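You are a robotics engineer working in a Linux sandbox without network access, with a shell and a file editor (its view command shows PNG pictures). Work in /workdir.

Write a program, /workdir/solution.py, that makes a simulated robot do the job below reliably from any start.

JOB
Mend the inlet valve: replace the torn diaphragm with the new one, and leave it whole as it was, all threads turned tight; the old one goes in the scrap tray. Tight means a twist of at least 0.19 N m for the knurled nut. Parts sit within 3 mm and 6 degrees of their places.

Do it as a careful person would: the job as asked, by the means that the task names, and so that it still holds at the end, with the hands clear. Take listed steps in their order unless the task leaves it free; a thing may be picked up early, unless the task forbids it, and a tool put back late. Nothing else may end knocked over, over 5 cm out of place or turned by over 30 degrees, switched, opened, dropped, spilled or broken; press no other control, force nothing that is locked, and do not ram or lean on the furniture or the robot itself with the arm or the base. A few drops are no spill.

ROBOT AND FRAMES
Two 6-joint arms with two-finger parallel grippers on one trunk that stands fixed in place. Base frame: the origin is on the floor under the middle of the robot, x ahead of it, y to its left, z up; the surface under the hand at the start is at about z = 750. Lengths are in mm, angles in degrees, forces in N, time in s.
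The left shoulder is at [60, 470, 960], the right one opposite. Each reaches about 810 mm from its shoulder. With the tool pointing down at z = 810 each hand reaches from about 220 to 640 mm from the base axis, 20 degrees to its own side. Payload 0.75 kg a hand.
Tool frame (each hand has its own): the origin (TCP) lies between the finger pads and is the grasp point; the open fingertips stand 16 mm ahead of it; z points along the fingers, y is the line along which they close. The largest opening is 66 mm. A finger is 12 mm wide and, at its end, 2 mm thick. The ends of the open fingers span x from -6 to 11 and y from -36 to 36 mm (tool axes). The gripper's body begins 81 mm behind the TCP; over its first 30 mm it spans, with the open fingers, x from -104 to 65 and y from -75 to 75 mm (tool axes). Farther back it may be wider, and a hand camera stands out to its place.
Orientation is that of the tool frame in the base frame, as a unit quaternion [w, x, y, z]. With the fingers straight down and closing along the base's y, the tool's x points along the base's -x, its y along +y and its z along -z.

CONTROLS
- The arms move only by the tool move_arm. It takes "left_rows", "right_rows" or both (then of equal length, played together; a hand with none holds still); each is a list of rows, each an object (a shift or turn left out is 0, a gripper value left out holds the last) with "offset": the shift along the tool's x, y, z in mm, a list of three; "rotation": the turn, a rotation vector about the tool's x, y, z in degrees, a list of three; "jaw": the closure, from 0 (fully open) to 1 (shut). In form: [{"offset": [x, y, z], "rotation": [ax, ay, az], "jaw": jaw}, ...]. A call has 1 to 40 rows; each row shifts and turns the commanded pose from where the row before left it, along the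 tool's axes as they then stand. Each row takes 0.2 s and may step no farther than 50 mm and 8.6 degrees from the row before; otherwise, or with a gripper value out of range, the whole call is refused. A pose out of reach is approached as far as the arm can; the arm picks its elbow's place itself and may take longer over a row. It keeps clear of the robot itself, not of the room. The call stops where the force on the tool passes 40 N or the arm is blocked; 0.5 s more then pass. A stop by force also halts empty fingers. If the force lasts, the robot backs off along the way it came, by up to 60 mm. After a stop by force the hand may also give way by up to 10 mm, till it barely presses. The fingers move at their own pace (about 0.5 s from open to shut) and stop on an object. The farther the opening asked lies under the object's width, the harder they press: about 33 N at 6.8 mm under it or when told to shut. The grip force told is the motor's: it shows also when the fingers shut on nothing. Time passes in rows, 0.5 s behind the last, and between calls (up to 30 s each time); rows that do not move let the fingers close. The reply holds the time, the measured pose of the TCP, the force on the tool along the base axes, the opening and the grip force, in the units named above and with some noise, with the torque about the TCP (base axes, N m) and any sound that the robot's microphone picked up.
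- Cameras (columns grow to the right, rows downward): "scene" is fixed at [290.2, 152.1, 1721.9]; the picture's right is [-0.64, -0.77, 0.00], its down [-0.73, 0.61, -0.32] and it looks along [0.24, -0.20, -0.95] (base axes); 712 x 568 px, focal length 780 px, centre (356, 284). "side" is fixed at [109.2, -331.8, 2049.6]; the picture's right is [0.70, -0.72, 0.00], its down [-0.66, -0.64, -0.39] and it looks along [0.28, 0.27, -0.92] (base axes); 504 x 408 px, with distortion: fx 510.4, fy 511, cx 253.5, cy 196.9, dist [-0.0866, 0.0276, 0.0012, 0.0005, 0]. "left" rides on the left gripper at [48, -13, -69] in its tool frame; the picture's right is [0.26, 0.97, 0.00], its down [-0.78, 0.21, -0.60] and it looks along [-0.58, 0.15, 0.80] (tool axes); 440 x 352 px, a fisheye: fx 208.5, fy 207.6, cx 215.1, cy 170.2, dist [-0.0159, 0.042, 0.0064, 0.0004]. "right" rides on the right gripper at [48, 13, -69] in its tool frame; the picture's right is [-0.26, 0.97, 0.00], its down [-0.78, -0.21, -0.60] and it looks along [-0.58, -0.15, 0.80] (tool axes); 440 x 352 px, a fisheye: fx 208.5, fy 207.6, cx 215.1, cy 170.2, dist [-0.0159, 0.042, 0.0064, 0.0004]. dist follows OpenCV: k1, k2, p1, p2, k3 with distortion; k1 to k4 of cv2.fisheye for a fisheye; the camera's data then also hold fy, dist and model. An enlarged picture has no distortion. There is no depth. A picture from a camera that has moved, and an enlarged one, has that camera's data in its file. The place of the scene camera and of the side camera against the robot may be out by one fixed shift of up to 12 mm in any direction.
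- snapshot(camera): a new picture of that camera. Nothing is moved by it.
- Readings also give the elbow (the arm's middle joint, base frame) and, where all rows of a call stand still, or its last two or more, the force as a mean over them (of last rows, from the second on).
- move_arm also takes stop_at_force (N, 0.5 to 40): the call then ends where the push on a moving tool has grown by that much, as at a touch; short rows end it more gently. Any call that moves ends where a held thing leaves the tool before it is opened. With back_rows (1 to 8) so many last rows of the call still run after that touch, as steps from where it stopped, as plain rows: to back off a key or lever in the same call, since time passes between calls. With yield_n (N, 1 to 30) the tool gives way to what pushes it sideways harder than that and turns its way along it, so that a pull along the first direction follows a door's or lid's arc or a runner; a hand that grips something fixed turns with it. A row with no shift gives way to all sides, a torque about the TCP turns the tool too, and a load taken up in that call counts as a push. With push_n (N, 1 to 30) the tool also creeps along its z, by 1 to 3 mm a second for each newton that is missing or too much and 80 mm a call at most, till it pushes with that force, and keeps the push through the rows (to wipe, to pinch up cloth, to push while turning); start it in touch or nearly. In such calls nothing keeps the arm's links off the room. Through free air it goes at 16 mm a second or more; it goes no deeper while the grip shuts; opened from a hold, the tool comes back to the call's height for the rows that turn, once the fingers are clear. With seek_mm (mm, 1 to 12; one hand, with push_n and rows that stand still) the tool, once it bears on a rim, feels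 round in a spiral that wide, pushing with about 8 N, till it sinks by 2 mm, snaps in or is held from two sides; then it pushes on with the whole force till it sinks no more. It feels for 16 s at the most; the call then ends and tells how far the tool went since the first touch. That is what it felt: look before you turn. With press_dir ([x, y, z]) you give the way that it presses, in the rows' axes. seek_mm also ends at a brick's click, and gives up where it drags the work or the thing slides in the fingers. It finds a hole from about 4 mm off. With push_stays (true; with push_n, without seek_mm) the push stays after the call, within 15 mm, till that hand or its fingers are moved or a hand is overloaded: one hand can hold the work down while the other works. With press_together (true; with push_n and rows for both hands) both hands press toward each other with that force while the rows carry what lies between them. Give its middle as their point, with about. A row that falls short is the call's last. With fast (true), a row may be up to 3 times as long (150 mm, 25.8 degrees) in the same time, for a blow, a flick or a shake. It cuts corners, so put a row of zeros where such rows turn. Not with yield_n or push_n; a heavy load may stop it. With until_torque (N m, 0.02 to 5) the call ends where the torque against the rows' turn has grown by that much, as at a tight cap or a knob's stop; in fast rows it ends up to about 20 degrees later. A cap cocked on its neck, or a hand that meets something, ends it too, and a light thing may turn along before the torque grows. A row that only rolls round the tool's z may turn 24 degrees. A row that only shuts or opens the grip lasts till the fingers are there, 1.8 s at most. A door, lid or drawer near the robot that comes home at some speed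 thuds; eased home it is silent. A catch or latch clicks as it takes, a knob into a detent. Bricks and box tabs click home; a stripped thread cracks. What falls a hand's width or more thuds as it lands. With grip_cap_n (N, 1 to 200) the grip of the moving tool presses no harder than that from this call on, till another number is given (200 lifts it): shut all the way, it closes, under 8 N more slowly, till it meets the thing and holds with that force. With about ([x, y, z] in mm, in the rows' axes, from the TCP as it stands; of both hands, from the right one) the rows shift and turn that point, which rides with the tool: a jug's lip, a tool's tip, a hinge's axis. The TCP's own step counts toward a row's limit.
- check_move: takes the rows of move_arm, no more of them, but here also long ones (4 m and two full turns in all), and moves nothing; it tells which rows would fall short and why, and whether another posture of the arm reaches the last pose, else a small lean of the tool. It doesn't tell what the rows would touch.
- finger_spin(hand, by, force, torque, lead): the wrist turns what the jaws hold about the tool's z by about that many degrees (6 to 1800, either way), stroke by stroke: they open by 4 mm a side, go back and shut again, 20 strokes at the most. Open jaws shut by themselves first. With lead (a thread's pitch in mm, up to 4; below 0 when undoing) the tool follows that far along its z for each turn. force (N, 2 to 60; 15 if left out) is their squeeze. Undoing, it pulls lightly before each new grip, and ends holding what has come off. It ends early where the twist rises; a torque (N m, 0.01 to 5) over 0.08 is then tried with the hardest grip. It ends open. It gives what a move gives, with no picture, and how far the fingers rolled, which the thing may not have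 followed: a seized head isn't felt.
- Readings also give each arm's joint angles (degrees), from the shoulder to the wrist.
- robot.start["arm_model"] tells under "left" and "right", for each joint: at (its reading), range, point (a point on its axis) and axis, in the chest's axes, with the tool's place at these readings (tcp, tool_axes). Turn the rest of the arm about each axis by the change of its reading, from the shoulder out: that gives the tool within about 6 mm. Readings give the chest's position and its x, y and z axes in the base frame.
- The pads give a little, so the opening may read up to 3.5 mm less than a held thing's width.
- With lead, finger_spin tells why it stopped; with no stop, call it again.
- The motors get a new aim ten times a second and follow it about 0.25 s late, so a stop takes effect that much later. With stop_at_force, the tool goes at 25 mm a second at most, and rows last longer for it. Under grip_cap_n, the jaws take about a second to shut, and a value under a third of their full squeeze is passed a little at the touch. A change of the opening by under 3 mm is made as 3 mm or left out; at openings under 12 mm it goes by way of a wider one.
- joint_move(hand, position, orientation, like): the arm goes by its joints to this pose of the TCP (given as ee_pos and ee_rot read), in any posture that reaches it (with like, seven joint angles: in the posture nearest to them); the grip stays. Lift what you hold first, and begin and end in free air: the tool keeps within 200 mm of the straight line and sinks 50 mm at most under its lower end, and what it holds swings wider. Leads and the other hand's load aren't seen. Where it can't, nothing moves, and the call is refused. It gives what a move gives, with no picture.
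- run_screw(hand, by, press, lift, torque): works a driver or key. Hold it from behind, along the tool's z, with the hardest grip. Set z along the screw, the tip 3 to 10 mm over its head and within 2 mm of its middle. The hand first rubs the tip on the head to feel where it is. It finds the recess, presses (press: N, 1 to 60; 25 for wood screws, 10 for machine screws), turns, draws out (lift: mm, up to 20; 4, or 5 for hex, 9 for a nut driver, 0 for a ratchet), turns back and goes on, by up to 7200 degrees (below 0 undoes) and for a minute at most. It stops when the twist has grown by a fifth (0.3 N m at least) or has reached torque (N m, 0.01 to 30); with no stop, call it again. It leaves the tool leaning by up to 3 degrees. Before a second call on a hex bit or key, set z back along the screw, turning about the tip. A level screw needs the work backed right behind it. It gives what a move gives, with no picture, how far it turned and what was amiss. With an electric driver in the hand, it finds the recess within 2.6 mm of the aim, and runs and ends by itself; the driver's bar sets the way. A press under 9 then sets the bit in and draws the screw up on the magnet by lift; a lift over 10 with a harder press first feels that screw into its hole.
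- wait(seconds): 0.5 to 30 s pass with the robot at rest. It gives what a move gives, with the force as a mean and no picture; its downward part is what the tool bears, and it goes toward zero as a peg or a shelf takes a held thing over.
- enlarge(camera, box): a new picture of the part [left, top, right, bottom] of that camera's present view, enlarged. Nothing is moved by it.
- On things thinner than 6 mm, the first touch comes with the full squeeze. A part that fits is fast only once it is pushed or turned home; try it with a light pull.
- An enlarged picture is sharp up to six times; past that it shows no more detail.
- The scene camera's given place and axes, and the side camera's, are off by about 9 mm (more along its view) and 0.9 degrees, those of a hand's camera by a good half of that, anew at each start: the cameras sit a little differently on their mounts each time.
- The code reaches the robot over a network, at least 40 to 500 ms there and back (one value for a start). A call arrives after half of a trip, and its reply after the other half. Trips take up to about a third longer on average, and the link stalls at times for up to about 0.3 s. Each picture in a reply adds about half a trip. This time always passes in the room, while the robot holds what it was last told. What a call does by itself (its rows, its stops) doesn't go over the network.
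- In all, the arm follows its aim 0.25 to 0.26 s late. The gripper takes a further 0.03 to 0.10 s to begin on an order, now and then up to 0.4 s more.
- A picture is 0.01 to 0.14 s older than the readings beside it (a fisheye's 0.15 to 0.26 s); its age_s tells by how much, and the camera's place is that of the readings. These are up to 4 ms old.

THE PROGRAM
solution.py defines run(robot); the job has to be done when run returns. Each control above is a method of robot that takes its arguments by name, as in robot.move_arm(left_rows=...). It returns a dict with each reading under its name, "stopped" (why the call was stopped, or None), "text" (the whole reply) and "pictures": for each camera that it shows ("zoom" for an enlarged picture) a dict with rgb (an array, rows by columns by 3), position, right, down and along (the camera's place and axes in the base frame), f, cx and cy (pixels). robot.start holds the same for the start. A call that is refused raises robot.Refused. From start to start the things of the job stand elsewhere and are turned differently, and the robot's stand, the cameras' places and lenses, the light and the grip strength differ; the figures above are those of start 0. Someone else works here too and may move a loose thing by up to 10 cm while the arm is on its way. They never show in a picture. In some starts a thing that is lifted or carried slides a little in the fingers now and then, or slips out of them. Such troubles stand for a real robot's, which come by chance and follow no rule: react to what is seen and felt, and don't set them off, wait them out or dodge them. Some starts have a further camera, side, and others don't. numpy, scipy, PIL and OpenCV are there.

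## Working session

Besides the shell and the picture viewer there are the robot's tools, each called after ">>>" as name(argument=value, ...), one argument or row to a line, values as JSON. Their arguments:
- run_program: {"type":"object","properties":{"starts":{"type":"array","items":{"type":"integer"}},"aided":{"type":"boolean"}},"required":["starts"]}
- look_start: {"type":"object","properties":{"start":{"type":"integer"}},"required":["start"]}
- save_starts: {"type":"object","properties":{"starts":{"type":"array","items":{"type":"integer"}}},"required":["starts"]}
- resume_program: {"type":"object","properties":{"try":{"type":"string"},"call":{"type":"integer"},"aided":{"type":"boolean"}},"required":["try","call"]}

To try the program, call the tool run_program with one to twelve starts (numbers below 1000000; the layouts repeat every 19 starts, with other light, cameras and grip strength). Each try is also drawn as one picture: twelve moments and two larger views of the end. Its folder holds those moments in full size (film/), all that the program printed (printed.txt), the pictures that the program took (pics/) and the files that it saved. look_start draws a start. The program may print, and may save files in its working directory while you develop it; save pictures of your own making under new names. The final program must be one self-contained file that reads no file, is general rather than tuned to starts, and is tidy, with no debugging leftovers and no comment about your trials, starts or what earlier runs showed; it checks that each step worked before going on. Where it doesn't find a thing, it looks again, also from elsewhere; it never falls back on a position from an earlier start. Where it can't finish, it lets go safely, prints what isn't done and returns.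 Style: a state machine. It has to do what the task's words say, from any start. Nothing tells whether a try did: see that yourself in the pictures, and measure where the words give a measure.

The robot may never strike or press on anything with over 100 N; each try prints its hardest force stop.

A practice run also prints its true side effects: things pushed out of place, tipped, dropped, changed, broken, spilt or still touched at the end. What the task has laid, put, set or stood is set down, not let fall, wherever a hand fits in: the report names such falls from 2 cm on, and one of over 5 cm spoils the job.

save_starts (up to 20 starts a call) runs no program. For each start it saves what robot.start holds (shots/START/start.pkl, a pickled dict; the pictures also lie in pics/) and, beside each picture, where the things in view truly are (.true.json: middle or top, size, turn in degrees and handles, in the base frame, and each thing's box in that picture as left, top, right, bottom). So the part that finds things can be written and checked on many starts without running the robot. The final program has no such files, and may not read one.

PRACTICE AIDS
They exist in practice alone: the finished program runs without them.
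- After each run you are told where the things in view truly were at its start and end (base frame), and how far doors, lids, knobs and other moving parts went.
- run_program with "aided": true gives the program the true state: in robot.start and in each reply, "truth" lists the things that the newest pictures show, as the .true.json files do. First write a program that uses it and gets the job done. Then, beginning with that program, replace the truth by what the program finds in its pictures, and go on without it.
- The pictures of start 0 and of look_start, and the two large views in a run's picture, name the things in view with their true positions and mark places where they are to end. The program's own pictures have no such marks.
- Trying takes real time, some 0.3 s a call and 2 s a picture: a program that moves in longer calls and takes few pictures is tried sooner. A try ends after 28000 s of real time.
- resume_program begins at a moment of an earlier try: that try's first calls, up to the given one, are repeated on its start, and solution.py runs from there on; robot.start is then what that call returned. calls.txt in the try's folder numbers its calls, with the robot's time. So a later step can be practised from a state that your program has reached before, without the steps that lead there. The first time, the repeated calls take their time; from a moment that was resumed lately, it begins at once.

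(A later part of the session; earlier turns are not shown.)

```bash
cd /workdir; cat src/k_hand.py
```

```text
# ---------------------------------------------------------------- handling the parts

CLEAR = 146.0   # height over the board at which a fingertip or a carried part passes over the valve
# The hand's outline in the tool's frame: x from and to, half the width, and the z that it comes down to.
HAND_BOXES = [(-104, 65, 75, -81), (25, 75, 36, -52)]
# Where the tries at a seat are aimed, along the tool's x and y.
AIMS = [(0, 0), (0, 0), (0.9, 0), (-0.9, 0), (0, 0.9), (0, -0.9), (1.7, 0), (-1.7, 0), (0, 0), (0, 0)]
# Viewpoints: the tool's lean, the way that it leans and its roll (degrees), and the camera's distance.
SURVEY_VIEWS = [(0, 0, -45, 230), (25, 0, 0, 220), (18, 70, 60, 220), (18, -70, -70, 220),
                (0, 0, 140, 200), (0, 0, -140, 200), (10, 0, 90, 200)]
SEARCH_ROLLS = (0, 100, -100)
ANY_TURN = np.arange(0, 360, 30) * DEG
PINCH = 12.0   # how far ahead of the TCP the fingertips hold a part
MOST_LEAN = 39 * DEG   # beyond this the hand's body comes down as far as the fingertips
STROKE = 160 * DEG   # the wrist rolls a nut from this far on one side to as far on the other
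SIDE_PUSH = 6.0   # the most, in N, that the soft waist is asked for; more would wind it up like a spring
SNUG, TIGHT = 0.11, 0.28   # readings of the twist in N m; the wrist's own friction is in them


def body_gap(points):
    """How near some points, given in the tool's frame, come to the hand's body."""
    x, y, z = points.T
    return min(np.linalg.norm(np.maximum([low - x, x - high, np.abs(y) - half, z - depth], 0), axis=0).min()
               for low, high, half, depth in HAND_BOXES)


class Hand:
    """What one arm does with the valve and its parts."""

    def __init__(self, arm, bench):
        self.arm, self.bench, self.survey = arm, bench, bench.survey
        self.gripped = None      # the load's pose in the camera's frame as it was gripped
        self.gripped_at = None   # the tool's height at that moment

    # ---- getting about

    def cruising_height(self):
        part = self.bench.held_by(self.arm)
        level = TABLE_TOP + BOARD_THICKNESS if self.survey.valve is None else self.bench.level
        return level + CLEAR + max(16.4, part.grasp if part else 0)

    def go(self, pose, jaw=None):
        """Rise clear of everything, and go to a pose in free air."""
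        self.arm.rise(self.cruising_height(), 20.0)
        self.arm.travel(self.arm.eased(pose), jaw)

    def go_over(self, pose, jaw=None):
        self.go(shift(z=max(self.cruising_height() - pose[2, 3], 0)) @ pose, jaw)

    def park(self):
        place = np.array([330, 430 * self.arm.sign, 1000])
        if np.linalg.norm(self.arm.tool[:3, 3] - place) > 60:
            self.go(shift(*place) @ DOWN)

    def face(self, target, lean, way, roll, distance):
        """Bring the camera to look at a point, leaning farther out where the reach calls for it."""
        arm = self.arm
        outward = np.arctan2(*(target - arm.chain.shoulder)[1::-1])
        for more in range(0, 65, 5):
            x, y = (lean * DEG * f(outward + way * DEG) + more * DEG * f(outward) for f in (np.cos, np.sin))
            rot = (turn(y, -x) @ turn(z=outward + roll * DEG) @ DOWN)[:3, :3]
            sight, offset = rot @ [-0.34, 0, 0.94], rot @ arm.mount[:3, 3]
            back = max(distance, (self.cruising_height() + 3 - target[2] + offset[2]) / max(-sight[2], 0.3))
            pose = rigid(rot, target - back * sight - offset)
            if arm.reaches(pose, 33):
                return self.go_over(pose, None if self.bench.held_by(arm) else FULL_OPENING)
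        raise Trouble(f'the {arm.name} arm gets no view of a place')

    def clearance(self, tool, valve=None):
        """How far the hand's body stays from the studs."""
        return body_gap(apply(inv(tool) @ shift(z=8), studs_of(self.survey.valve if valve is None else valve)))

    def crowding(self, tool, opening):
        """How awkwardly near the open hand comes to anything; infinite where it would touch."""
        ends = [finger.corners.reshape(2, 4, 3) for finger in finger_solids(opening)]
        rings = np.vstack([np.linspace(tip, tip + 1.3 * (root - tip), 14) for tip, root in ends])
        fingers = np.vstack([rings, (rings + np.roll(rings, 1, axis=1)) / 2]).reshape(-1, 3)
        body = [(x, y, depth) for low, high, half, depth in HAND_BOXES for x in (low, high) for y in (-half, 0, half)]
        margins = np.r_[np.zeros(len(fingers)), np.full(len(body), 7)]
        gap = np.inf
        for solids, pose in self.bench.standing():
            points = apply(inv(pose) @ tool, np.vstack([fingers, body]))
            gap = min(gap, body_gap(apply(inv(tool) @ pose, corners_of(solids))) - 7,
                      *((solid.gaps(points) - margins).min() for solid in solids))
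        return np.inf if gap < 0 else 0.7 * max(4 - gap, 0)

    def effort(self, tool):
        """How awkward a pose of the tool is."""
        if not self.arm.reaches(tool, 18):
            return np.inf
        angles = self.arm.angles_for(tool)
        stretch = max(35 * DEG - angles[2], 0)
        return abs(angles[5]) + 0.3 * max(20 - self.clearance(tool), 0) + 10 * stretch + 5 * lean_of(tool @ DOWN)

    def handiest(self, choices, cost):
        costs = [cost(choice) for choice in choices]
        if np.isinf(min(costs)):
            raise Trouble(f'the {self.arm.name} arm does not reach far enough')
        return choices[int(np.argmin(costs))]

    # ---- looking

    def find_valve(self, swing=45):
        """Search for the valve round where it was thought to be, from one side after another."""
        for roll in SEARCH_ROLLS:
            self.face(apply(self.survey.valve, [0, 0, 50]), 0, 0, roll, 320)
            fit = self.bench.search_valve(self.arm, self.survey.valve, 150, swing)
            if fit:
                return self.survey.saw_valve(self.arm, fit)
            swing = max(swing, 85)
        raise Trouble('the valve is not to be found')

    def calibrate(self):
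        """Learn the arm's errors by looking at the valve from all round, and at the fingers."""
        seen = 0
        for view in SURVEY_VIEWS:
            self.face(apply(self.survey.valve, [0, 0, 60]), *view)
            if self.bench.see_valve(self.arm):
                seen += 1
            else:
                self.find_valve()
        if seen < 4:
            raise Trouble(f'the {self.arm.name} camera does not see the valve well')
        for opening in (24, 46):
            self.arm.open_to(opening)
            self.bench.see_fingers(self.arm)

    def scan(self, place):
        """Pictures of a place and what is round it, from several sides."""
        snapshots = []
        for roll in SEARCH_ROLLS:
            self.face(np.r_[place[:2], self.bench.level], 0, 0, roll, 320)
            snapshots.append(self.arm.snapshot())
        return snapshots

    def examine(self, part, place):
        """Look closely, from several sides, whether a lost part lies at a place and how. Gives the best guess, or None."""
        arm, bench = self.arm, self.bench
        guesses, sights = [], []
        for roll in SEARCH_ROLLS:
            self.face(place, 0, 0, roll, 200)
            guesses = guesses or bench.guesses(arm.snapshot(), part, place)
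            if guesses:
                alive = [guess for guess in guesses if guess.sightings or guess.merit >= 0]
                arm.zoom(np.vstack([apply(guess.pose, corners_of(guess.pile[0])) for guess in alive]), 10)
                sights.append((arm.view, arm.camera, bench.scenery(arm)))
            for guess in guesses:
                guess.test(*sights[-1])
            guesses = guesses if any(guess.sightings for guess in guesses) else []
        guesses = [guess for guess in guesses if guess.sightings]
        leaders = {lean_of(guess.pose) < 45 * DEG: guess for guess in sorted(guesses, key=lambda guess: guess.merit)}
        guesses += [guess.refined(sights) for guess in leaders.values()]
        guesses = [guess for guess in guesses if guess.trust > 0.53 and guess.merit > 62 and bench.has_room(part, guess.pose)]
        return max(guesses, key=lambda guess: guess.merit, default=None)

    def look(self, part, reach, lean, least=0.42):
        """Fit a part that is not in a hand; reach (mm) and lean (degrees) tell how unsure its pose is."""
        pose = self.bench.pose(part)
        doubt = spread(reach, reach, 1.5, lean, lean, 1.7 * reach if part.yaws or lean_of(pose) > 20 * DEG else 0.1)
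        return self.bench.see_part(self.arm, part, part.own_doubt(pose, doubt), least)

    def look_at(self, thing, reach):
        """Bring the pose of the valve, or of a pile of parts that lies about, up to date."""
        while isinstance(thing, Part) and thing.host is not None:
            thing = thing.host
        if thing is self.survey:
            if not self.bench.see_valve(self.arm):
                raise Trouble('the valve is not where it was')
        elif not (self.look(thing, reach, reach / 2, 0.6) or self.look(thing, 8.0, 3.0)):
            raise Trouble(f'the {thing.name} is not where it was', thing)

    def look_at_load(self, part):
        """Find how a part lies in the fingers. It is taken to lie as it was gripped unless it has clearly slid."""
        for scale in (1, 4):
            part.local = self.gripped
            pivot = adjoint(inv(self.bench.pose(part)) @ self.arm.tool @ shift(x=2, z=12))
            doubt = pivot @ spread(0.8 * scale, 0.5, 0.5 * scale, 0.7, 1.5 * scale, 1.5 if part.yaws else 0.1) @ pivot.T
            found = self.bench.see_part(self.arm, part, doubt, 0.4, new_view=scale == 1)
            slid = to_vector(inv(self.gripped) @ part.local)
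            if found and (scale > 1 or slid @ np.linalg.solve(doubt, slid) < 12):
                self.gripped = self.gripped if scale == 1 else part.local
                return
        part.local = self.gripped

    def holds(self, part):
        return abs(self.arm.opening - part.width) < (3.6 if part.squeeze < 20 else 2.6)

    def check_load(self, part):
        if not self.holds(part):
            raise Trouble(f'the {part.name} has slipped out of the fingers', part)
        self.look_at_load(part)

    def spring_shows(self):
        """Whether the latest view shows the spring on top of the plunger: copper is much redder than steel."""
        view, pose = self.arm.view, inv(self.arm.camera) @ self.bench.pose(self.bench.plunger)
        facing = pose @ turn(z=np.arctan2(*inv(pose)[1::-1, 3]))
        patch = np.array([[5, y, z] for y in (-1.5, 0, 1.5) for z in np.arange(-4, 4, 0.5)])
        steel, copper = (np.median(log_colour(view.colours(view.project(apply(facing @ shift(z=height), patch))[None]))[..., 1])
                         for height in (20, 33))
        return copper - steel > 0.3

    def sees_spring(self):
        """Look from one side after another whether the spring stands on the plunger."""
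        plunger = self.bench.plunger
        for roll in (0, 50, -50):
            self.face(self.bench.pose(plunger)[:3, 3], 0, 0, roll, 170)
            self.look_at(plunger, 1.0)
            self.arm.zoom(apply(self.bench.pose(plunger), corners_of(self.bench.model(plunger)[0])))
            if self.spring_shows():
                return True
        return False

    def check_plunger(self):
        """A plunger that slips may leave its spring between the fingertips."""
        arm, bench = self.arm, self.bench
        if bench.spring.host is not bench.plunger or self.spring_shows():
            return
        bench.plunger.host, bench.plunger.local = bench.plunger.origin
        fit = max((bench.fit(arm, bench.spring, arm.tool @ shift(1.5, 0, depth) @ DOWN, spread(1, 0.7, 2, 2, 3, 0.1))
                   for depth in range(5, 28, 3)), key=lambda fit: fit.share * fit.count)
        if fit.share > 0.4:
            bench.spring.host, bench.spring.local = arm, fit.pose
            self.gripped, bench.spring.origin = fit.pose, (bench.plunger, bench.spring.seat)
            raise Trouble('the spring came up without the plunger')
        bench.plunger.host, bench.plunger.local = arm, self.gripped

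    # ---- moving parts

    def turns(self, part, host, tool):
        """The turns about a round part's axis that may be given to the tool. In the valve it keeps in line with the studs."""
        if self.bench.bearer(host) is not self.survey or part in self.bench.nuts:
            return ANY_TURN
        return yaw_of(self.survey.valve) - yaw_of(tool @ DOWN) + (np.array([0, 180]) - 15 * self.arm.sign) * DEG

    def grasp_on(self, part, yaw=0.0, lean=0.0):
        """The tool's pose in the part's frame. The pads' middle lies a little towards the camera."""
        aside = 0 if part in self.bench.nuts and not lean else 1.5 + 1.5 * abs(np.sin(lean))
        return upright(0, 0, part.grasp - PINCH, yaw) @ turn(y=-lean) @ DOWN @ shift(-aside, 0, -PINCH)

    def grasps(self, part):
        """The grips that take a part straight from its top."""
        tool = self.bench.pose(part) @ self.grasp_on(part)
        return [self.grasp_on(part, yaw) for yaw in (np.radians(part.yaws) if part.yaws else self.turns(part, part.host, tool))]

    def hindrance(self, part, grasp):
        """The crowding at a grip on a part that lies about. A part that was seen near the floor is taken to lie on it."""
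        if part.host is not None:
            return 0
        hover = lowest(part.solids, part.local) - floor_at(self.bench, part.local[:3, 3])
        return self.crowding(shift(z=-hover if hover < 5 else 0) @ part.local @ grasp, part.opening)

    def best_pinch(self, part):
        """The cost of the best grip on a part, however it lies, and that grip. It has to lean towards a toppled part's top."""
        pose, choices, best = self.bench.pose(part), [], (np.inf, None)
        floor, level = lowest(part.solids, pose), np.arctan2(pose[2, 1], pose[2, 0])
        yaws = np.radians(part.yaws) if part is self.bench.yoke else level + np.arange(0, 360, 15) * DEG
        fingers = finger_solids(part.width)
        for yaw, lean in itertools.product(yaws, np.arange(-165, 166, 3) * DEG):
            tool = pose @ self.grasp_on(part, yaw, lean)
            if lean_of(tool @ DOWN) < MOST_LEAN + 2 * DEG:
                tool = shift(z=max(floor + 1.8 - lowest(fingers, tool), 0)) @ tool
                choices.append((abs(lean) + 20 * max(abs(lean) - MOST_LEAN, 0), tool))
        for cost, tool in sorted(choices, key=lambda choice: choice[0]):
            if cost < best[0]:
                cost += self.effort(tool)
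            if cost < best[0]:
                best = min(best, (cost + self.hindrance(part, inv(pose) @ tool), inv(pose) @ tool), key=lambda choice: choice[0])
        return best

    def has_at_hand(self, part, valve=None):
        """Whether a part stands upright on the board or the table, where the hand gets straight down on it."""
        pose = self.bench.pose(part)
        return lean_of(pose) < 6 * DEG and pose[2, 3] < self.bench.level + 8 and any(
< truncated lines 276-290 >
...lf.handiest(self.grasps(part),
                                  lambda grip: self.hindrance(part, grip) + sum(self.effort(pose @ grip) for pose in stands))
        self.go_over(bench.pose(part) @ grasp @ shift(z=-52), part.opening)
        for back, reach in ((52, 3.0), (24, 1.5)):
            arm.step_to(arm.eased(bench.pose(part) @ grasp @ shift(z=-back)))
            self.look_at(part, reach)
        if np.linalg.norm(arm.settle(bench.pose(part) @ grasp, 0.9, 1.5)) > 3.5:
            raise Trouble(f'the hand does not get down to the {part.name}', part)
        arm.open_to(0, grip_cap_n=part.squeeze if part.squeeze > 20 or bench.plunger.host is part else 5)
        if not self.holds(part):
            raise Trouble(f'the grip on the {part.name} is {arm.opening} mm wide', part)
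        self.take(part)
        arm.rise(arm.tool[2, 3] + 8, 2.0)
        self.lift(part)

    def take(self, part):
        """Note that a gripped part goes with the hand from now on."""
        arm, bench = self.arm, self.bench
        in_tool = inv(arm.tool) @ bench.pose(part)
        in_tool[1, 3] = 0
        part.origin, self.gripped_at = (part.host, part.local), arm.tool[2, 3]
        bench.hand_over(part, arm, arm.tool @ in_tool)
        self.gripped = part.local
        self.survey.jolt(0.7, 0.5)

    def lift(self, part):
        """Lift a gripped part out of its guides, and check that it has come along."""
        if self.holds(part):
            self.arm.rise(self.gripped_at + 14 + (0 if part.origin[0] is None else part.entry), 6.0)
        self.check_load(part)

    def let_go(self, part, host):
        """Open the fingers round a part that is borne, and draw them off it."""
        arm = self.arm
        arm.relax()
        self.bench.hand_over(part, host)
        arm.open_to(part.opening)
        arm.rise(arm.tool[2, 3] + 26, 6.0)

    def set_down(self, part, spot, host=None):
        """Set the held part on a spot, which is given in the frame of host, as upright as the hand's lean allows."""
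        arm, bench = self.arm, self.bench

        def tilt():
            back = self.tool_for(part, np.eye(4)) @ DOWN
            return unit(np.cross(back[:3, 2], [0, 0, 1])) * max(lean_of(back) - MOST_LEAN, 0)

        def tool(yaw):
            return self.tool_for(part, levelled(bench.frame(host) @ spot) @ turn(z=yaw) @ resting(part.solids, tilt()))

        def cost(yaw):
            return self.effort(tool(yaw)) + min(self.crowding(shift(z=6) @ tool(yaw), part.opening), 10)

        yaw = self.handiest(ANY_TURN, cost)
        self.go_over(tool(yaw))
        if host is not None:
            self.look_at(host, 4.0)
        arm.step_to(arm.eased(shift(z=30) @ tool(yaw)))
        self.check_load(part)
        arm.settle(shift(z=10) @ tool(yaw), 2.0, 2.5, 3)
        for depth in (2, 4.5, 8, 12):
            if arm.sink(shift(z=-depth) @ tool(yaw)) > 2.3 or arm.force[2] > 10:
                break
        self.let_go(part, host)
        if lean_of(bench.pose(part)) > 8 * DEG or not (self.look(part, 2.0, 1.0) or self.look(part, 6.0, 4.0)):
            bench.lose(part)
            guess = self.examine(part, apply(part.local, part.middle))
            if not guess:
                raise Trouble(f'the {part.name} is not where it was set down')
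            bench.accept(guess)

    def insert(self, part, host, push):
        """Lower the held part into its seat on host, and keep hold. push is the overtravel in mm."""
        arm, bench = self.arm, self.bench
        seat, entry = part.seat, part.entry

        def tool(height, yaw=0.0):
            return self.tool_for(part, bench.frame(host) @ shift(z=height) @ seat @ turn(z=yaw))

        if part in bench.nuts:
            seat, entry = seat @ shift(z=THREAD), entry - THREAD
            seat = seat @ turn(z=yaw_of(arm.rolled(tool(0), -STROKE * arm.chain.roll_way)) - yaw_of(tool(0)))
        elif not part.yaws:
            seat = seat @ turn(z=self.handiest(self.turns(part, host, tool(0)), lambda yaw: self.effort(tool(0, yaw))))
        self.go_over(tool(entry + 30))
        arm.step_to(arm.eased(tool(entry + 30)))
        self.look_at(host, 3.0)
        for aside in AIMS:
            arm.settle(tool(entry + 12), 2.0, 3.0, 3)
            self.look_at(host, 1.5)
            self.check_load(part)
            arm.poise(tool(entry - 1) @ shift(*aside), 4.0, 0.4)
            arm.dip(tool(entry - 4.5)[2, 3])
            left = arm.sink(tool(-push)) - push
            self.survey.jolt(0.5, 0.4)
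            if left < 1.8:
                if part.yaws:
                    arm.settle(tool(0.8), 0.6, 1.4, 3)
                return
            arm.rise(tool(entry + 10)[2, 3], 5.0)
        raise Trouble(f'the {part.name} does not go into its seat')

    def sits(self, part):
        """Look whether a part sits in its seat, with the spring on top if it bears that."""
        bench = self.bench
        self.look_at(part.host, 1.0)
        return (bench.see_part(self.arm, part, spread(1.5, 1.5, 2.0, 2, 2, 2.5 if part.yaws else 0.1)) and part.judge_seat()
                and (bench.spring not in bench.model(part)[1][1:] or self.spring_shows()))

    def fit_in(self, part, host, push=3.5):
        """Bring a part to its seat on host, leave it there and check it."""
        if part.sits_on(host):
            return
        self.pick(part)
        self.insert(part, host, push)
        self.let_go(part, host)
        part.seated = False
        part.local = placed = part.seat @ turn(z=yaw_of(part.local))
        if not self.sits(part):
            part.local = placed
            self.face(self.bench.pose(part)[:3, 3], 0, 0, 60, 170)
            if not self.sits(part):
                raise Trouble(f'the {part.name} does not sit right', part)

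    # ---- the nuts

    def counted_height(self, nut):
        return (inv(nut.seat) @ nut.local)[2, 3]

    def nut_height(self, nut):
        """How high over its seat the latest view of the valve shows a nut; None where it does not show."""
        fit = self.bench.fit(self.arm, nut, self.bench.pose(nut), spread(0.3, 0.3, 2.5, 0.1, 0.1, 0.1), new_view=False)
        return (inv(self.survey.valve @ nut.seat) @ self.arm.camera @ fit.pose)[2, 3] if fit.share > 0.45 else None

    def grip_nut(self, nut, roll, aside=0.0):
        """Close the fingers on a nut on its stud, with the wrist at a roll. Gives the height at which it was seen."""
        arm, bench = self.arm, self.bench

        def tool():
            return arm.rolled(bench.pose(nut) @ self.grasp_on(nut), roll) @ shift(x=-aside)

        gap = pose_gap(tool(), arm.tool)
        if arm.aim_known and np.hypot(*gap[:2]) < 5 and 0 < gap[2] < 18:
            arm.roll_to(roll)
        else:
            self.go_over(tool(), nut.opening)
        self.look_at(self.survey, 1.0)
        height = self.nut_height(nut)
        if arm.tool[2, 3] > tool()[2, 3] + 20:
            arm.settle(shift(z=17) @ tool(), 2.0, 4.0, 2)
        if np.linalg.norm(arm.settle(tool(), 0.8, 1.5)) > 3.5:
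            raise Trouble('the hand does not get down to a nut')
        arm.open_to(0, grip_cap_n=200)
        if not self.holds(nut):
            raise Trouble(f'the grip on a nut is {arm.opening} mm wide')
        return height

    def release_nut(self, nut, height):
        """Take the strain off the arm, open the fingers and raise them well off the yoke; the nut now stands at height."""
        arm = self.arm
        arm.relax()
        arm.open_to(nut.opening)
        arm.rise(arm.tool[2, 3] + 6, 6.0)
        nut.host, nut.local, nut.seated = self.survey, nut.seat @ shift(z=np.clip(height, 0, THREAD)), True
        self.survey.jolt()

    def comes_free(self):
        """Try the gripped nut with a light pull."""
        for height in (8, 12):
            self.arm.rise(self.gripped_at + height, 2.0)
            if self.arm.tool[2, 3] > self.gripped_at + 4:
                return True
        return False

    def unscrew(self, nut):
        """Turn a nut off its stud in even strokes, so that it comes free in the last one, and lift it."""
        arm, way = self.arm, self.arm.chain.roll_way
        for _ in range(18):
            seen = self.grip_nut(nut, STROKE * way)
            height = min(self.counted_height(nut), THREAD)
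            if seen is not None and seen < height - 2.0:
                height = max(seen, 0.0)
            left = (THREAD + 0.7 - height) * 2 * np.pi
            angle, level = left / np.ceil(left / (2 * STROKE)), arm.tool[2, 3]
            if not arm.roll_to((STROKE - angle) * way):
                height += angle / (2 * np.pi)
            if height > THREAD or arm.tool[2, 3] > level + 4:
                nut.local = nut.seat @ shift(z=THREAD)
                self.take(nut)
                if self.comes_free():
                    return self.lift(nut)
                height = min(height, THREAD - 0.1)
            self.release_nut(nut, height)
        raise Trouble('a nut does not come off')

    def run_down(self, nut, goal):
        """Turn a nut down in long strokes till it stands at a height. The turns are counted, and checked by eye."""
        arm, way = self.arm, self.arm.chain.roll_way
        for _ in range(14):
            height = self.counted_height(nut)
            if height < goal + 0.05:
                return
            seen = self.grip_nut(nut, -STROKE * way)
            if seen is not None and seen > height + 2.0:
                height = min(seen, THREAD)
            if height > THREAD - 1:
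                arm.step_to(shift(z=-2) @ arm.tool, free=False)
            angle = min((height - goal) * 2 * np.pi, 2 * STROKE)
            if not arm.roll_to((angle - STROKE) * way):
                height -= angle / (2 * np.pi)
            self.release_nut(nut, height)
        raise Trouble('a nut does not follow the fingers')

    def start_nut(self, nut):
        """Set a nut on its stud and give it its first turn."""
        self.pick(nut)
        self.insert(nut, self.survey, 3)
        self.arm.roll_to(STROKE * self.arm.chain.roll_way)
        self.release_nut(nut, THREAD - STROKE / np.pi)

    def twist(self, nut, wanted):
        """Turn a nut down step by step till the wrist feels a twist. Gives the twist that it felt."""
        arm, way = self.arm, self.arm.chain.roll_way
        step, span, aside = (7, 98, 1.5) if wanted > SNUG else (29, 319, 0.0)
        for _ in range(5):
            self.grip_nut(nut, -span / 2 * DEG * way, aside)
            felt = [0.0]
            for _ in range(span // step):
                if arm.roll_to(arm.aim[5] + step * DEG * way, 15) or not self.holds(nut):
                    break
                felt.append(arm.moment[2])
                if np.mean(felt[-2:]) > wanted or felt[-1] > wanted + 0.06 or min(felt[-6:]) > 0.8 * TIGHT:
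                    self.release_nut(nut, 0)
                    return felt[-1]
            self.release_nut(nut, 0)
        raise Trouble('a nut does not get tight')

    # ---- the valve

    def coil_turn(self):
        """Look how far the coil, which is free to turn on its tube, stands out of line."""
        coil = self.bench.coil
        for roll in (0, 50, -50):
            self.face((self.bench.pose(coil) @ PLUG)[:3, 3], 0, 0, roll, 170)
            coil.seated = False
            seen = self.bench.see_valve(self.arm) and self.bench.see_part(self.arm, coil, spread(0.7, 0.7, 0.7, 0.3, 0.3, 6))
            coil.local, coil.seated = coil.seat @ turn(z=yaw_of(coil.local)), True
            if seen:
                return abs(yaw_of(coil.local))
        raise Trouble('the coil does not show well')

    def straighten_coil(self):
        """Pinch the coil's plug where it is to be, which turns the coil there."""
        arm = self.arm
        grasps = [self.bench.coil.seat @ PLUG @ upright(0, -1, 38, yaw * DEG) @ DOWN for yaw in (90, -90)]
        grasp = self.handiest(grasps, lambda grasp: self.effort(self.survey.valve @ grasp))
        self.go_over(self.survey.valve @ grasp, 40)
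        arm.settle(shift(z=26) @ self.survey.valve @ grasp, 2.0, 4.0, 3)
        self.look_at(self.survey, 1.0)
        if np.linalg.norm(arm.settle(self.survey.valve @ grasp, 0.5, 1.5)) > 3:
            raise Trouble('the hand does not get down to the plug')
        arm.open_to(0, grip_cap_n=8)
        arm.open_to(40, grip_cap_n=200)
        arm.rise(arm.tool[2, 3] + 30, 6.0)

    def drag(self, target):
        """Slide the valve, held low by its nearer end, towards a pose. The arm is stiff only towards its shoulder and away."""
        arm, survey = self.arm, self.survey

        def grasp_at(end, lean, side):
            return upright(40 * end, 0, 34, np.pi * (end > 0)) @ turn(x=side * DEG) @ shift(z=9) @ turn(y=-lean * DEG) @ DOWN

        def cost(choice):
            tools = [pose @ grasp_at(*choice) for pose in (survey.valve, target)]
            stretch = sum(max(35 - arm.angles_for(tool)[2] / DEG, 0) if arm.reaches(tool, 18) else np.inf for tool in tools)
            return abs(choice[1] - 15) + 6 * abs(choice[2]) + 5 * stretch + apart(tools[0][:3, 3], arm.chain.shoulder)

        grasp = grasp_at(*self.handiest(list(itertools.product((1, -1), (0, 8, 15, 22, 30, 38), (0, -3, 3, -6, 6))), cost))
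        self.go_over(survey.valve @ grasp @ shift(z=-100), FULL_OPENING)
        for back in (95, 60, 26):
            arm.settle(arm.eased(survey.valve @ grasp @ shift(z=-back)), 1.5, 3.0, 3)
            self.look_at(survey, 1.0)
        if np.linalg.norm(arm.settle(survey.valve @ grasp, 1.5, 2.5, 4)) > 5:
            raise Trouble('the hand does not get down to the valve')
        arm.open_to(0, grip_cap_n=200)
        grip = inv(survey.valve) @ arm.tool
        first = None
        pull, lift, stuck = 12.0, 2.0, 0
        for _ in range(70):
            gap = pose_gap(arm.tool @ inv(grip), target)
            outward = unit((arm.tool[:3, 3] - arm.chain.shoulder)[:2])
            along, across = gap[:2] @ outward, gap[:2] - (gap[:2] @ outward) * outward
            first = first or np.sign(along)
            if abs(arm.opening - 55) > 4 or first * along < 3 or stuck > 4:
                break
            force = pull * first * outward + unit(across) * min(pull * np.linalg.norm(across) / abs(along), SIDE_PUSH)
            before = arm.tool[:2, 3]
            if arm.shove(np.r_[force, lift], arm.tool[:3, :3] @ inv(grip)[:3, 3], np.clip(gap[5], -3 * DEG, 3 * DEG)):
                break
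            went = first * (arm.tool[:2, 3] - before) @ outward
            stuck = stuck + 1 if pull == 30 and went < 0.5 else 0
            pull = float(np.clip(pull + 0.6 * (4 - went), 4, 30))
            lift = float(np.clip(lift + 0.4 * (arm.force[2] + 2), -6, 10))
        arm.relax()
        survey.slide_valve(arm.tool @ inv(grip), 3.0, 3.0)
        arm.open_to(FULL_OPENING)
        arm.step_to(arm.tool @ shift(z=-30), 8.0)
        arm.step_to(arm.eased(arm.tool @ shift(z=-65)))
        if not self.bench.see_valve(arm):
            self.find_valve()
```

```bash
cd /workdir; cat src/l_job.py
```

```text
# ---------------------------------------------------------------- the job

OVERVIEWS = [(450, 260), (330, 330), (330, 110)]   # where each hand, on its own side, looks down on the table
TRIES = 7   # how often a state is taken up again
# Where the job can still go on after a state is given up.
CARRY_ON = {'line_up_coil': 'tighten', 'tighten': 'scrap_old', 'scrap_old': 'put_back', 'put_back': 'inspect'}


class Job:
    """The state machine. Each state is a method that gives the next one's name, and can be taken up again."""

    def __init__(self, robot):
        arms = [Arm(robot, side) for side in ('right', 'left')]
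        self.setbacks = (Trouble, robot.Refused, ValueError, cv2.error)
        self.cameras = [Eye(robot, name) for name in ('scene', 'side') if name in robot.start['pictures']]
        self.survey = Survey(arms)
        self.bench = Bench(self.survey)
        self.hands = [Hand(arm, self.bench) for arm in arms]
        self.worker, self.helper = self.hands
        self.active = self.worker
        self.ground = None
        self.home, self.station = None, None   # where the valve stood, and where it is worked on
        self.fitted, self.twists = [], {}
        self.state, self.interrupted, self.failures = 'find_valve', None, {}

    def use(self, hand):
        """Give one hand the room over the table."""
        for other in self.hands:
            if other is not hand:
                other.park()
        self.active = hand
        return hand

    def choose_worker(self):
        self.worker, self.helper = sorted(self.hands, key=lambda hand: farther_stud(self.survey.valve, hand.arm))

    def nearest(self, place):
        return self.use(min(self.hands, key=lambda hand: apart(hand.arm.chain.shoulder, place) - 60 * (hand is self.active)))

    # ---- states

    def find_valve(self):
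        for hand in self.hands:
            hand.park()
        around = shift(480, 0, TABLE_TOP + BOARD_THICKNESS)
        for eye in self.cameras + self.hands:
            if isinstance(eye, Hand):
                self.use(eye).go(upright(360, 150 * eye.arm.sign, 1050) @ DOWN)
                eye = eye.arm
            fit = self.bench.search_valve(eye, around, 330, 180)
            if fit:
                pose = eye.camera @ fit.pose
                self.survey.place_valve(upright(*pose[:2, 3], around[2, 3], yaw_of(pose)), spread(60, 60, 2, 0.1, 0.1, 10))
                self.choose_worker()
                return 'look_round'
        raise Trouble('the valve is not to be found')

    def look_round(self):
        for hand in (self.worker, self.helper):
            self.use(hand).find_valve(180)
            hand.calibrate()
        return 'plan'

    def plan(self):
        bench = self.bench
        snapshots = self.overview()
        self.choose_worker()
        bench.board = find_board(snapshots, self.survey.valve)
        self.ground = Ground(bench, snapshots)
        for part in (bench.tray, bench.new):
            if part.lost and not self.locate(part, self.leads(part, snapshots, bench.board[:3, 3], 420, 4)):
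                raise Trouble(f'the {part.name} is not to be found')
        self.home = self.survey.valve
        self.station = self.ground.slide_for(self.worker.arm)
        return 'bring_near'

    def bring_near(self):
        self.bring(self.bench.new, self.worker, self.station)
        self.reach_valve()
        bench = self.bench
        for part in [bench.old, bench.bonnet, bench.yoke, bench.coil] + bench.nuts:
            self.spot_for(part, part is bench.old and self.worker.arm.name == 'right')
        return 'take_off_nuts'

    def take_off_nuts(self):
        for nut in self.bench.nuts:
            if nut.host is self.survey:
                self.reach_valve()
                self.use(self.worker).unscrew(nut)
            self.lay_aside(nut)
        return 'strip'

    def strip(self):
        for part in (self.bench.yoke, self.bench.coil, self.bench.bonnet):
            self.lay_aside(part)
        return 'check_spring'

    def check_spring(self):
        """The spring can come up caught in the bonnet's tube. It then drops out under the bonnet, or else goes back with it."""
        bench, spring, bonnet = self.bench, self.bench.spring, self.bench.bonnet
        if spring.host is bench.plunger and not self.use(self.worker).sees_spring():
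            spring.host, spring.local = bonnet, np.eye(4)
        if spring.host is bonnet and self.failures.get(self.state, 0) < 3:
            bench.lose(spring)
            self.ground.spots[spring] = spring.local
            self.use(self.worker).pick(bonnet)
            self.worker.set_down(bonnet, self.spot_for(bonnet))
            raise Trouble('the spring is not on the plunger')
        return 'move_plunger'

    def move_plunger(self):
        hand, plunger, spring, new = self.worker, self.bench.plunger, self.bench.spring, self.bench.new
        if spring.host is hand.arm:
            hand.fit_in(spring, plunger, 0)
        if plunger.host is hand.arm and new.host is None and not hand.has_at_hand(new):
            hand.set_down(plunger, self.spot_for(plunger))
        if plunger.host is not hand.arm and not plunger.sits_on(new):
            self.use(hand).face(self.bench.pose(new)[:3, 3], 0, 0, 0, 170)
            hand.look_at(new, 4.0)
            for part in (new, plunger):
                self.bring(part, hand)
            self.reach_valve()
            self.use(hand).pick(plunger)
            hand.check_plunger()
        self.use(hand).fit_in(plunger, new, 5)
        if spring.host is not self.bench.bonnet:
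            self.bring(spring, hand)
            self.use(hand).fit_in(spring, plunger, 0)
        return 'take_out_old'

    def take_out_old(self):
        bench = self.bench
        if self.tray_spot(self.worker) is None:
            self.lay_aside(bench.old, shared=True)
        else:
            self.scrap(self.worker)
        return 'build_up'

    def build_up(self):
        bench = self.bench
        if not bench.plunger.sits_on(bench.new) or not (bench.spring.sits_on(bench.plunger) or bench.spring.host is bench.bonnet):
            return 'move_plunger'
        for part in bench.stack:
            if part not in self.fitted:
                self.bring(part, self.worker)
                self.reach_valve()
                self.use(self.worker).fit_in(part, part.holders[0], 5 if part is bench.new else 3.5)
                self.fitted.append(part)
        return 'run_nuts_down'

    def run_nuts_down(self):
        for nut, height in zip(self.bench.nuts, (0.2, 0.7)):
            if nut.host is not self.survey:
                self.bring(nut, self.worker)
                self.reach_valve()
                self.use(self.worker).start_nut(nut)
            self.reach_valve()
            self.worker.run_down(nut, height)
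        return 'line_up_coil'

    def line_up_coil(self):
        self.reach_valve()
        for allowed in (2.5, 3, 3.5, 4):
            if self.use(self.worker).coil_turn() < allowed * DEG:
                return 'tighten'
            self.worker.straighten_coil()
        raise Trouble('the coil does not come into line')

    def tighten(self):
        """The yoke is a see-saw, so the nuts are tightened in turn."""
        first, second = self.bench.nuts
        self.reach_valve()
        self.worker.twist(second, SNUG)
        for nut in (first, second, first):
            self.twists[nut] = self.worker.twist(nut, TIGHT)
        return 'scrap_old'

    def scrap_old(self):
        if self.bench.old.host is not self.bench.tray:
            hand = next((hand for hand in (self.helper, self.worker) if self.tray_spot(hand) is not None), None)
            if hand is None:
                raise Trouble('no hand reaches the scrap tray', self.bench.tray)
            self.scrap(hand)
        return 'put_back'

    def put_back(self):
        shoulder = self.worker.arm.chain.shoulder
        if abs(apart(self.survey.valve[:3, 3], shoulder) - apart(self.home[:3, 3], shoulder)) > 25:
            self.use(self.worker).drag(self.home)
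        return 'inspect'

    def inspect(self):
        hand = self.use(self.worker)
        for roll in (0, 60, -60):
            hand.face(apply(self.survey.valve, [0, 0, 80]), 0, 0, roll, 200)
            hand.look_at(self.survey, 1.0)
            if all((hand.nut_height(nut) or 0) < 3.5 for nut in self.bench.nuts):
                return 'done'
        raise Trouble('a nut stands high over its seat')

    # ---- steps that several states share

    def spot_for(self, part, shared=False):
        arms = [self.worker.arm] + ([self.helper.arm] if shared else [])
        return self.ground.reserve(part, arms, [self.station, self.survey.valve])

    def lay_aside(self, part, shared=False):
        if part.host is None:
            self.bring(part, self.worker)
        else:
            self.reach_valve()
            self.use(self.worker).pick(part)
            self.worker.set_down(part, self.spot_for(part, shared))

    def bring(self, part, hand, valve=None):
        """See to it that a part that lies about stands upright and at hand; the other arm passes it on if need be."""
        if part.host is not None or hand.has_at_hand(part, valve):
            return
        for _ in range(4):
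            pinches = {other: other.best_pinch(part) for other in self.hands}
            mover = min(self.hands, key=lambda other: pinches[other][0] + 1.5 * (other is not hand))
            if pinches[mover][1] is None:
                raise Trouble(f'no hand gets at the {part.name}', part)
            spot = self.ground.reserve(part, {hand.arm, mover.arm}, [self.station, self.survey.valve])
            self.use(mover).pick(part, pinches[mover][1])
            mover.set_down(part, spot)
            if lean_of(part.local) < 20 * DEG:
                return
        raise Trouble(f'the {part.name} does not come upright')

    def reach_valve(self):
        """Slide the valve to where the working arm gets straight down on both nuts, unless it is there."""
        hand = self.worker
        for _ in range(3):
            self.station = self.ground.slide_for(hand.arm)
            if apart(self.station[:3, 3], self.survey.valve[:3, 3]) < 8:
                return
            part = self.bench.held_by(hand.arm)
            if part:
                hand.set_down(part, self.spot_for(part))
            self.use(hand).drag(self.station)

    def tray_spot(self, hand):
        """A place in the tray, in its frame, that a hand gets straight down on; None where there is none."""
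        bench = self.bench
        choices = [(min(hand.effort(levelled(bench.tray.local @ spot) @ hand.grasp_on(bench.old, yaw)) for yaw in ANY_TURN)
                    + abs(spot[0, 3]) / 30, spot) for spot in (shift(x, 0, 4) for x in (0, -20, 20))]
        cost, spot = min(choices, key=lambda choice: choice[0])
        return spot if np.isfinite(cost) else None

    def scrap(self, hand):
        old, tray = self.bench.old, self.bench.tray
        if old.host is not tray:
            self.bring(old, hand)
            self.use(hand).pick(old)
            hand.set_down(old, self.tray_spot(hand), tray)

    def overview(self):
        """Pictures of the whole table, taken by both hands."""
        snapshots = []
        for hand in sorted(self.hands, key=lambda hand: hand is not self.active):
            for x, y in OVERVIEWS:
                self.use(hand).go(upright(x, y * hand.arm.sign, self.bench.level + 290) @ DOWN)
                snapshots.append(hand.arm.snapshot())
        return snapshots

    def leads(self, part, snapshots, around, reach, count):
        """The places where some pictures show something like a lost part, the likeliest first."""
        places = []
        for rests, most in ((part.rests[:1], count // 2), (part.rests, count)):
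            suspects = [suspect for snapshot in snapshots for rest in rests
                        for suspect in self.bench.suspects(snapshot, part, rest, around, reach)]
            for _, place in sorted(suspects, key=lambda suspect: -suspect[0]):
                if len(places) < most and self.ground.is_open(place) and all(apart(place, other) > 30 for other in places):
                    places.append(place)
                    yield place

    def locate(self, part, places):
        """Examine places till a lost part shows beyond doubt, or else take the best guess. Tells whether there was one."""
        guesses = []
        for place in places:
            guess = self.nearest(place).examine(part, place)
            if guess:
                guesses.append(guess)
                if guess.trust > 0.7 and guess.merit > np.clip(5 * part.size, 70, 130):
                    break
        if guesses:
            self.bench.accept(max(guesses, key=lambda guess: guess.merit))
        return bool(guesses)

    # ---- when something goes wrong

    def withdraw(self, hand):
        """Take a hand off whatever it touches, unless it still holds its load."""
        arm, part = hand.arm, self.bench.held_by(hand.arm)
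        if part and hand.holds(part):
            return
        if part:
            self.bench.lose(part)
        arm.relax()
        arm.open_to(min(max(arm.opening + 12, 38), FULL_OPENING) if arm.opening > 20 else 26)
        arm.rise(arm.tool[2, 3] + 25, 6.0)

    def trail(self, part):
        """Where to seek a lost part: at its seat if it was there, then round its last place, then all over the table."""
        bench = self.bench
        place = np.r_[part.local[:2, 3], bench.support(part.local[:3, 3])]
        if bench.seats_near(part, place):
            yield place
        near = self.nearest(place).scan(place)
        yield from self.ground.strays(near, part)[:3]
        yield from self.leads(part, near, place, 220, 3)
        wide = self.overview()
        yield from self.ground.strays(near + wide, part)[:4]
        yield from self.leads(part, wide, bench.board[:3, 3], 420, 4)

    def recover(self):
        """The state after any trouble: get the hand clear and its view free, and find the valve and what is lost again."""
        bench, hand = self.bench, self.active
        self.withdraw(hand)
        if self.home is None:
            return self.interrupted
        load = bench.held_by(hand.arm)
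        if load and not (load in (bench.plunger, bench.spring) and hand is self.worker and lean_of(hand.tool_for(load, DOWN)) < 6 * DEG):
            hand.set_down(load, self.spot_for(load, hand is self.helper))
        before = self.survey.valve
        hand.find_valve()
        if apart(before[:3, 3], self.survey.valve[:3, 3]) > 15:
            self.home = self.survey.valve @ inv(before) @ self.home
        for part in reversed(bench.parts):
            if part.lost and not self.locate(part, self.trail(part)):
                print(f'The {part.name} shows nowhere; it will be felt for where it came from.')
                (part.host, part.local), part.lost = part.origin, False
        return self.interrupted

    def step(self):
        try:
            self.state = getattr(self, self.state)()
        except self.setbacks as trouble:
            print(f'{self.state}: {trouble}')
            if getattr(trouble, 'part', None):
                self.bench.lose(trouble.part)
            if self.state != 'recover':
                self.interrupted, self.state = self.state, 'recover'
            self.failures[self.interrupted] = self.failures.get(self.interrupted, 0) + 1
            if self.failures[self.interrupted] > TRIES:
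                self.leave()
                self.state = CARRY_ON.get(self.interrupted, 'done')

    def report(self):
        bench = self.bench
        lacks = [f'the {part.name} is not fitted' for part in bench.stack if part not in self.fitted]
        if len(self.twists) < len(bench.nuts):
            lacks.append('the nuts are not tightened')
        if bench.old.host is not bench.tray:
            lacks.append('the torn diaphragm is not in the scrap tray')
        lacks += [f'{state} was given up' for state, count in self.failures.items() if count > TRIES]
        if lacks:
            print('Not done: ' + '; '.join(lacks) + '.')
        else:
            twists = ' and '.join(f'{twist:.2f}' for twist in self.twists.values())
            print(f'The valve is mended, its nuts took {twists} N m, and the torn diaphragm lies in the scrap tray.')

    def leave(self):
        """Set down what is still held, and take both hands clear."""
        for hand in sorted(self.hands, key=lambda hand: hand is not self.active):
            try:
                part = self.bench.held_by(hand.arm)
                if part and hand.holds(part):
                    hand.set_down(part, self.ground.reserve(part, [hand.arm], [self.survey.valve]))
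                elif hand.arm.tool[2, 3] < hand.cruising_height() - 20:
                    self.withdraw(hand)
                hand.park()
            except self.setbacks as trouble:
                print(f'Not done: the {hand.arm.name} hand is not clear: {trouble}')


def run(robot):
    job = Job(robot)
    while job.state != 'done':
        job.step()
    job.leave()
    job.report()
```

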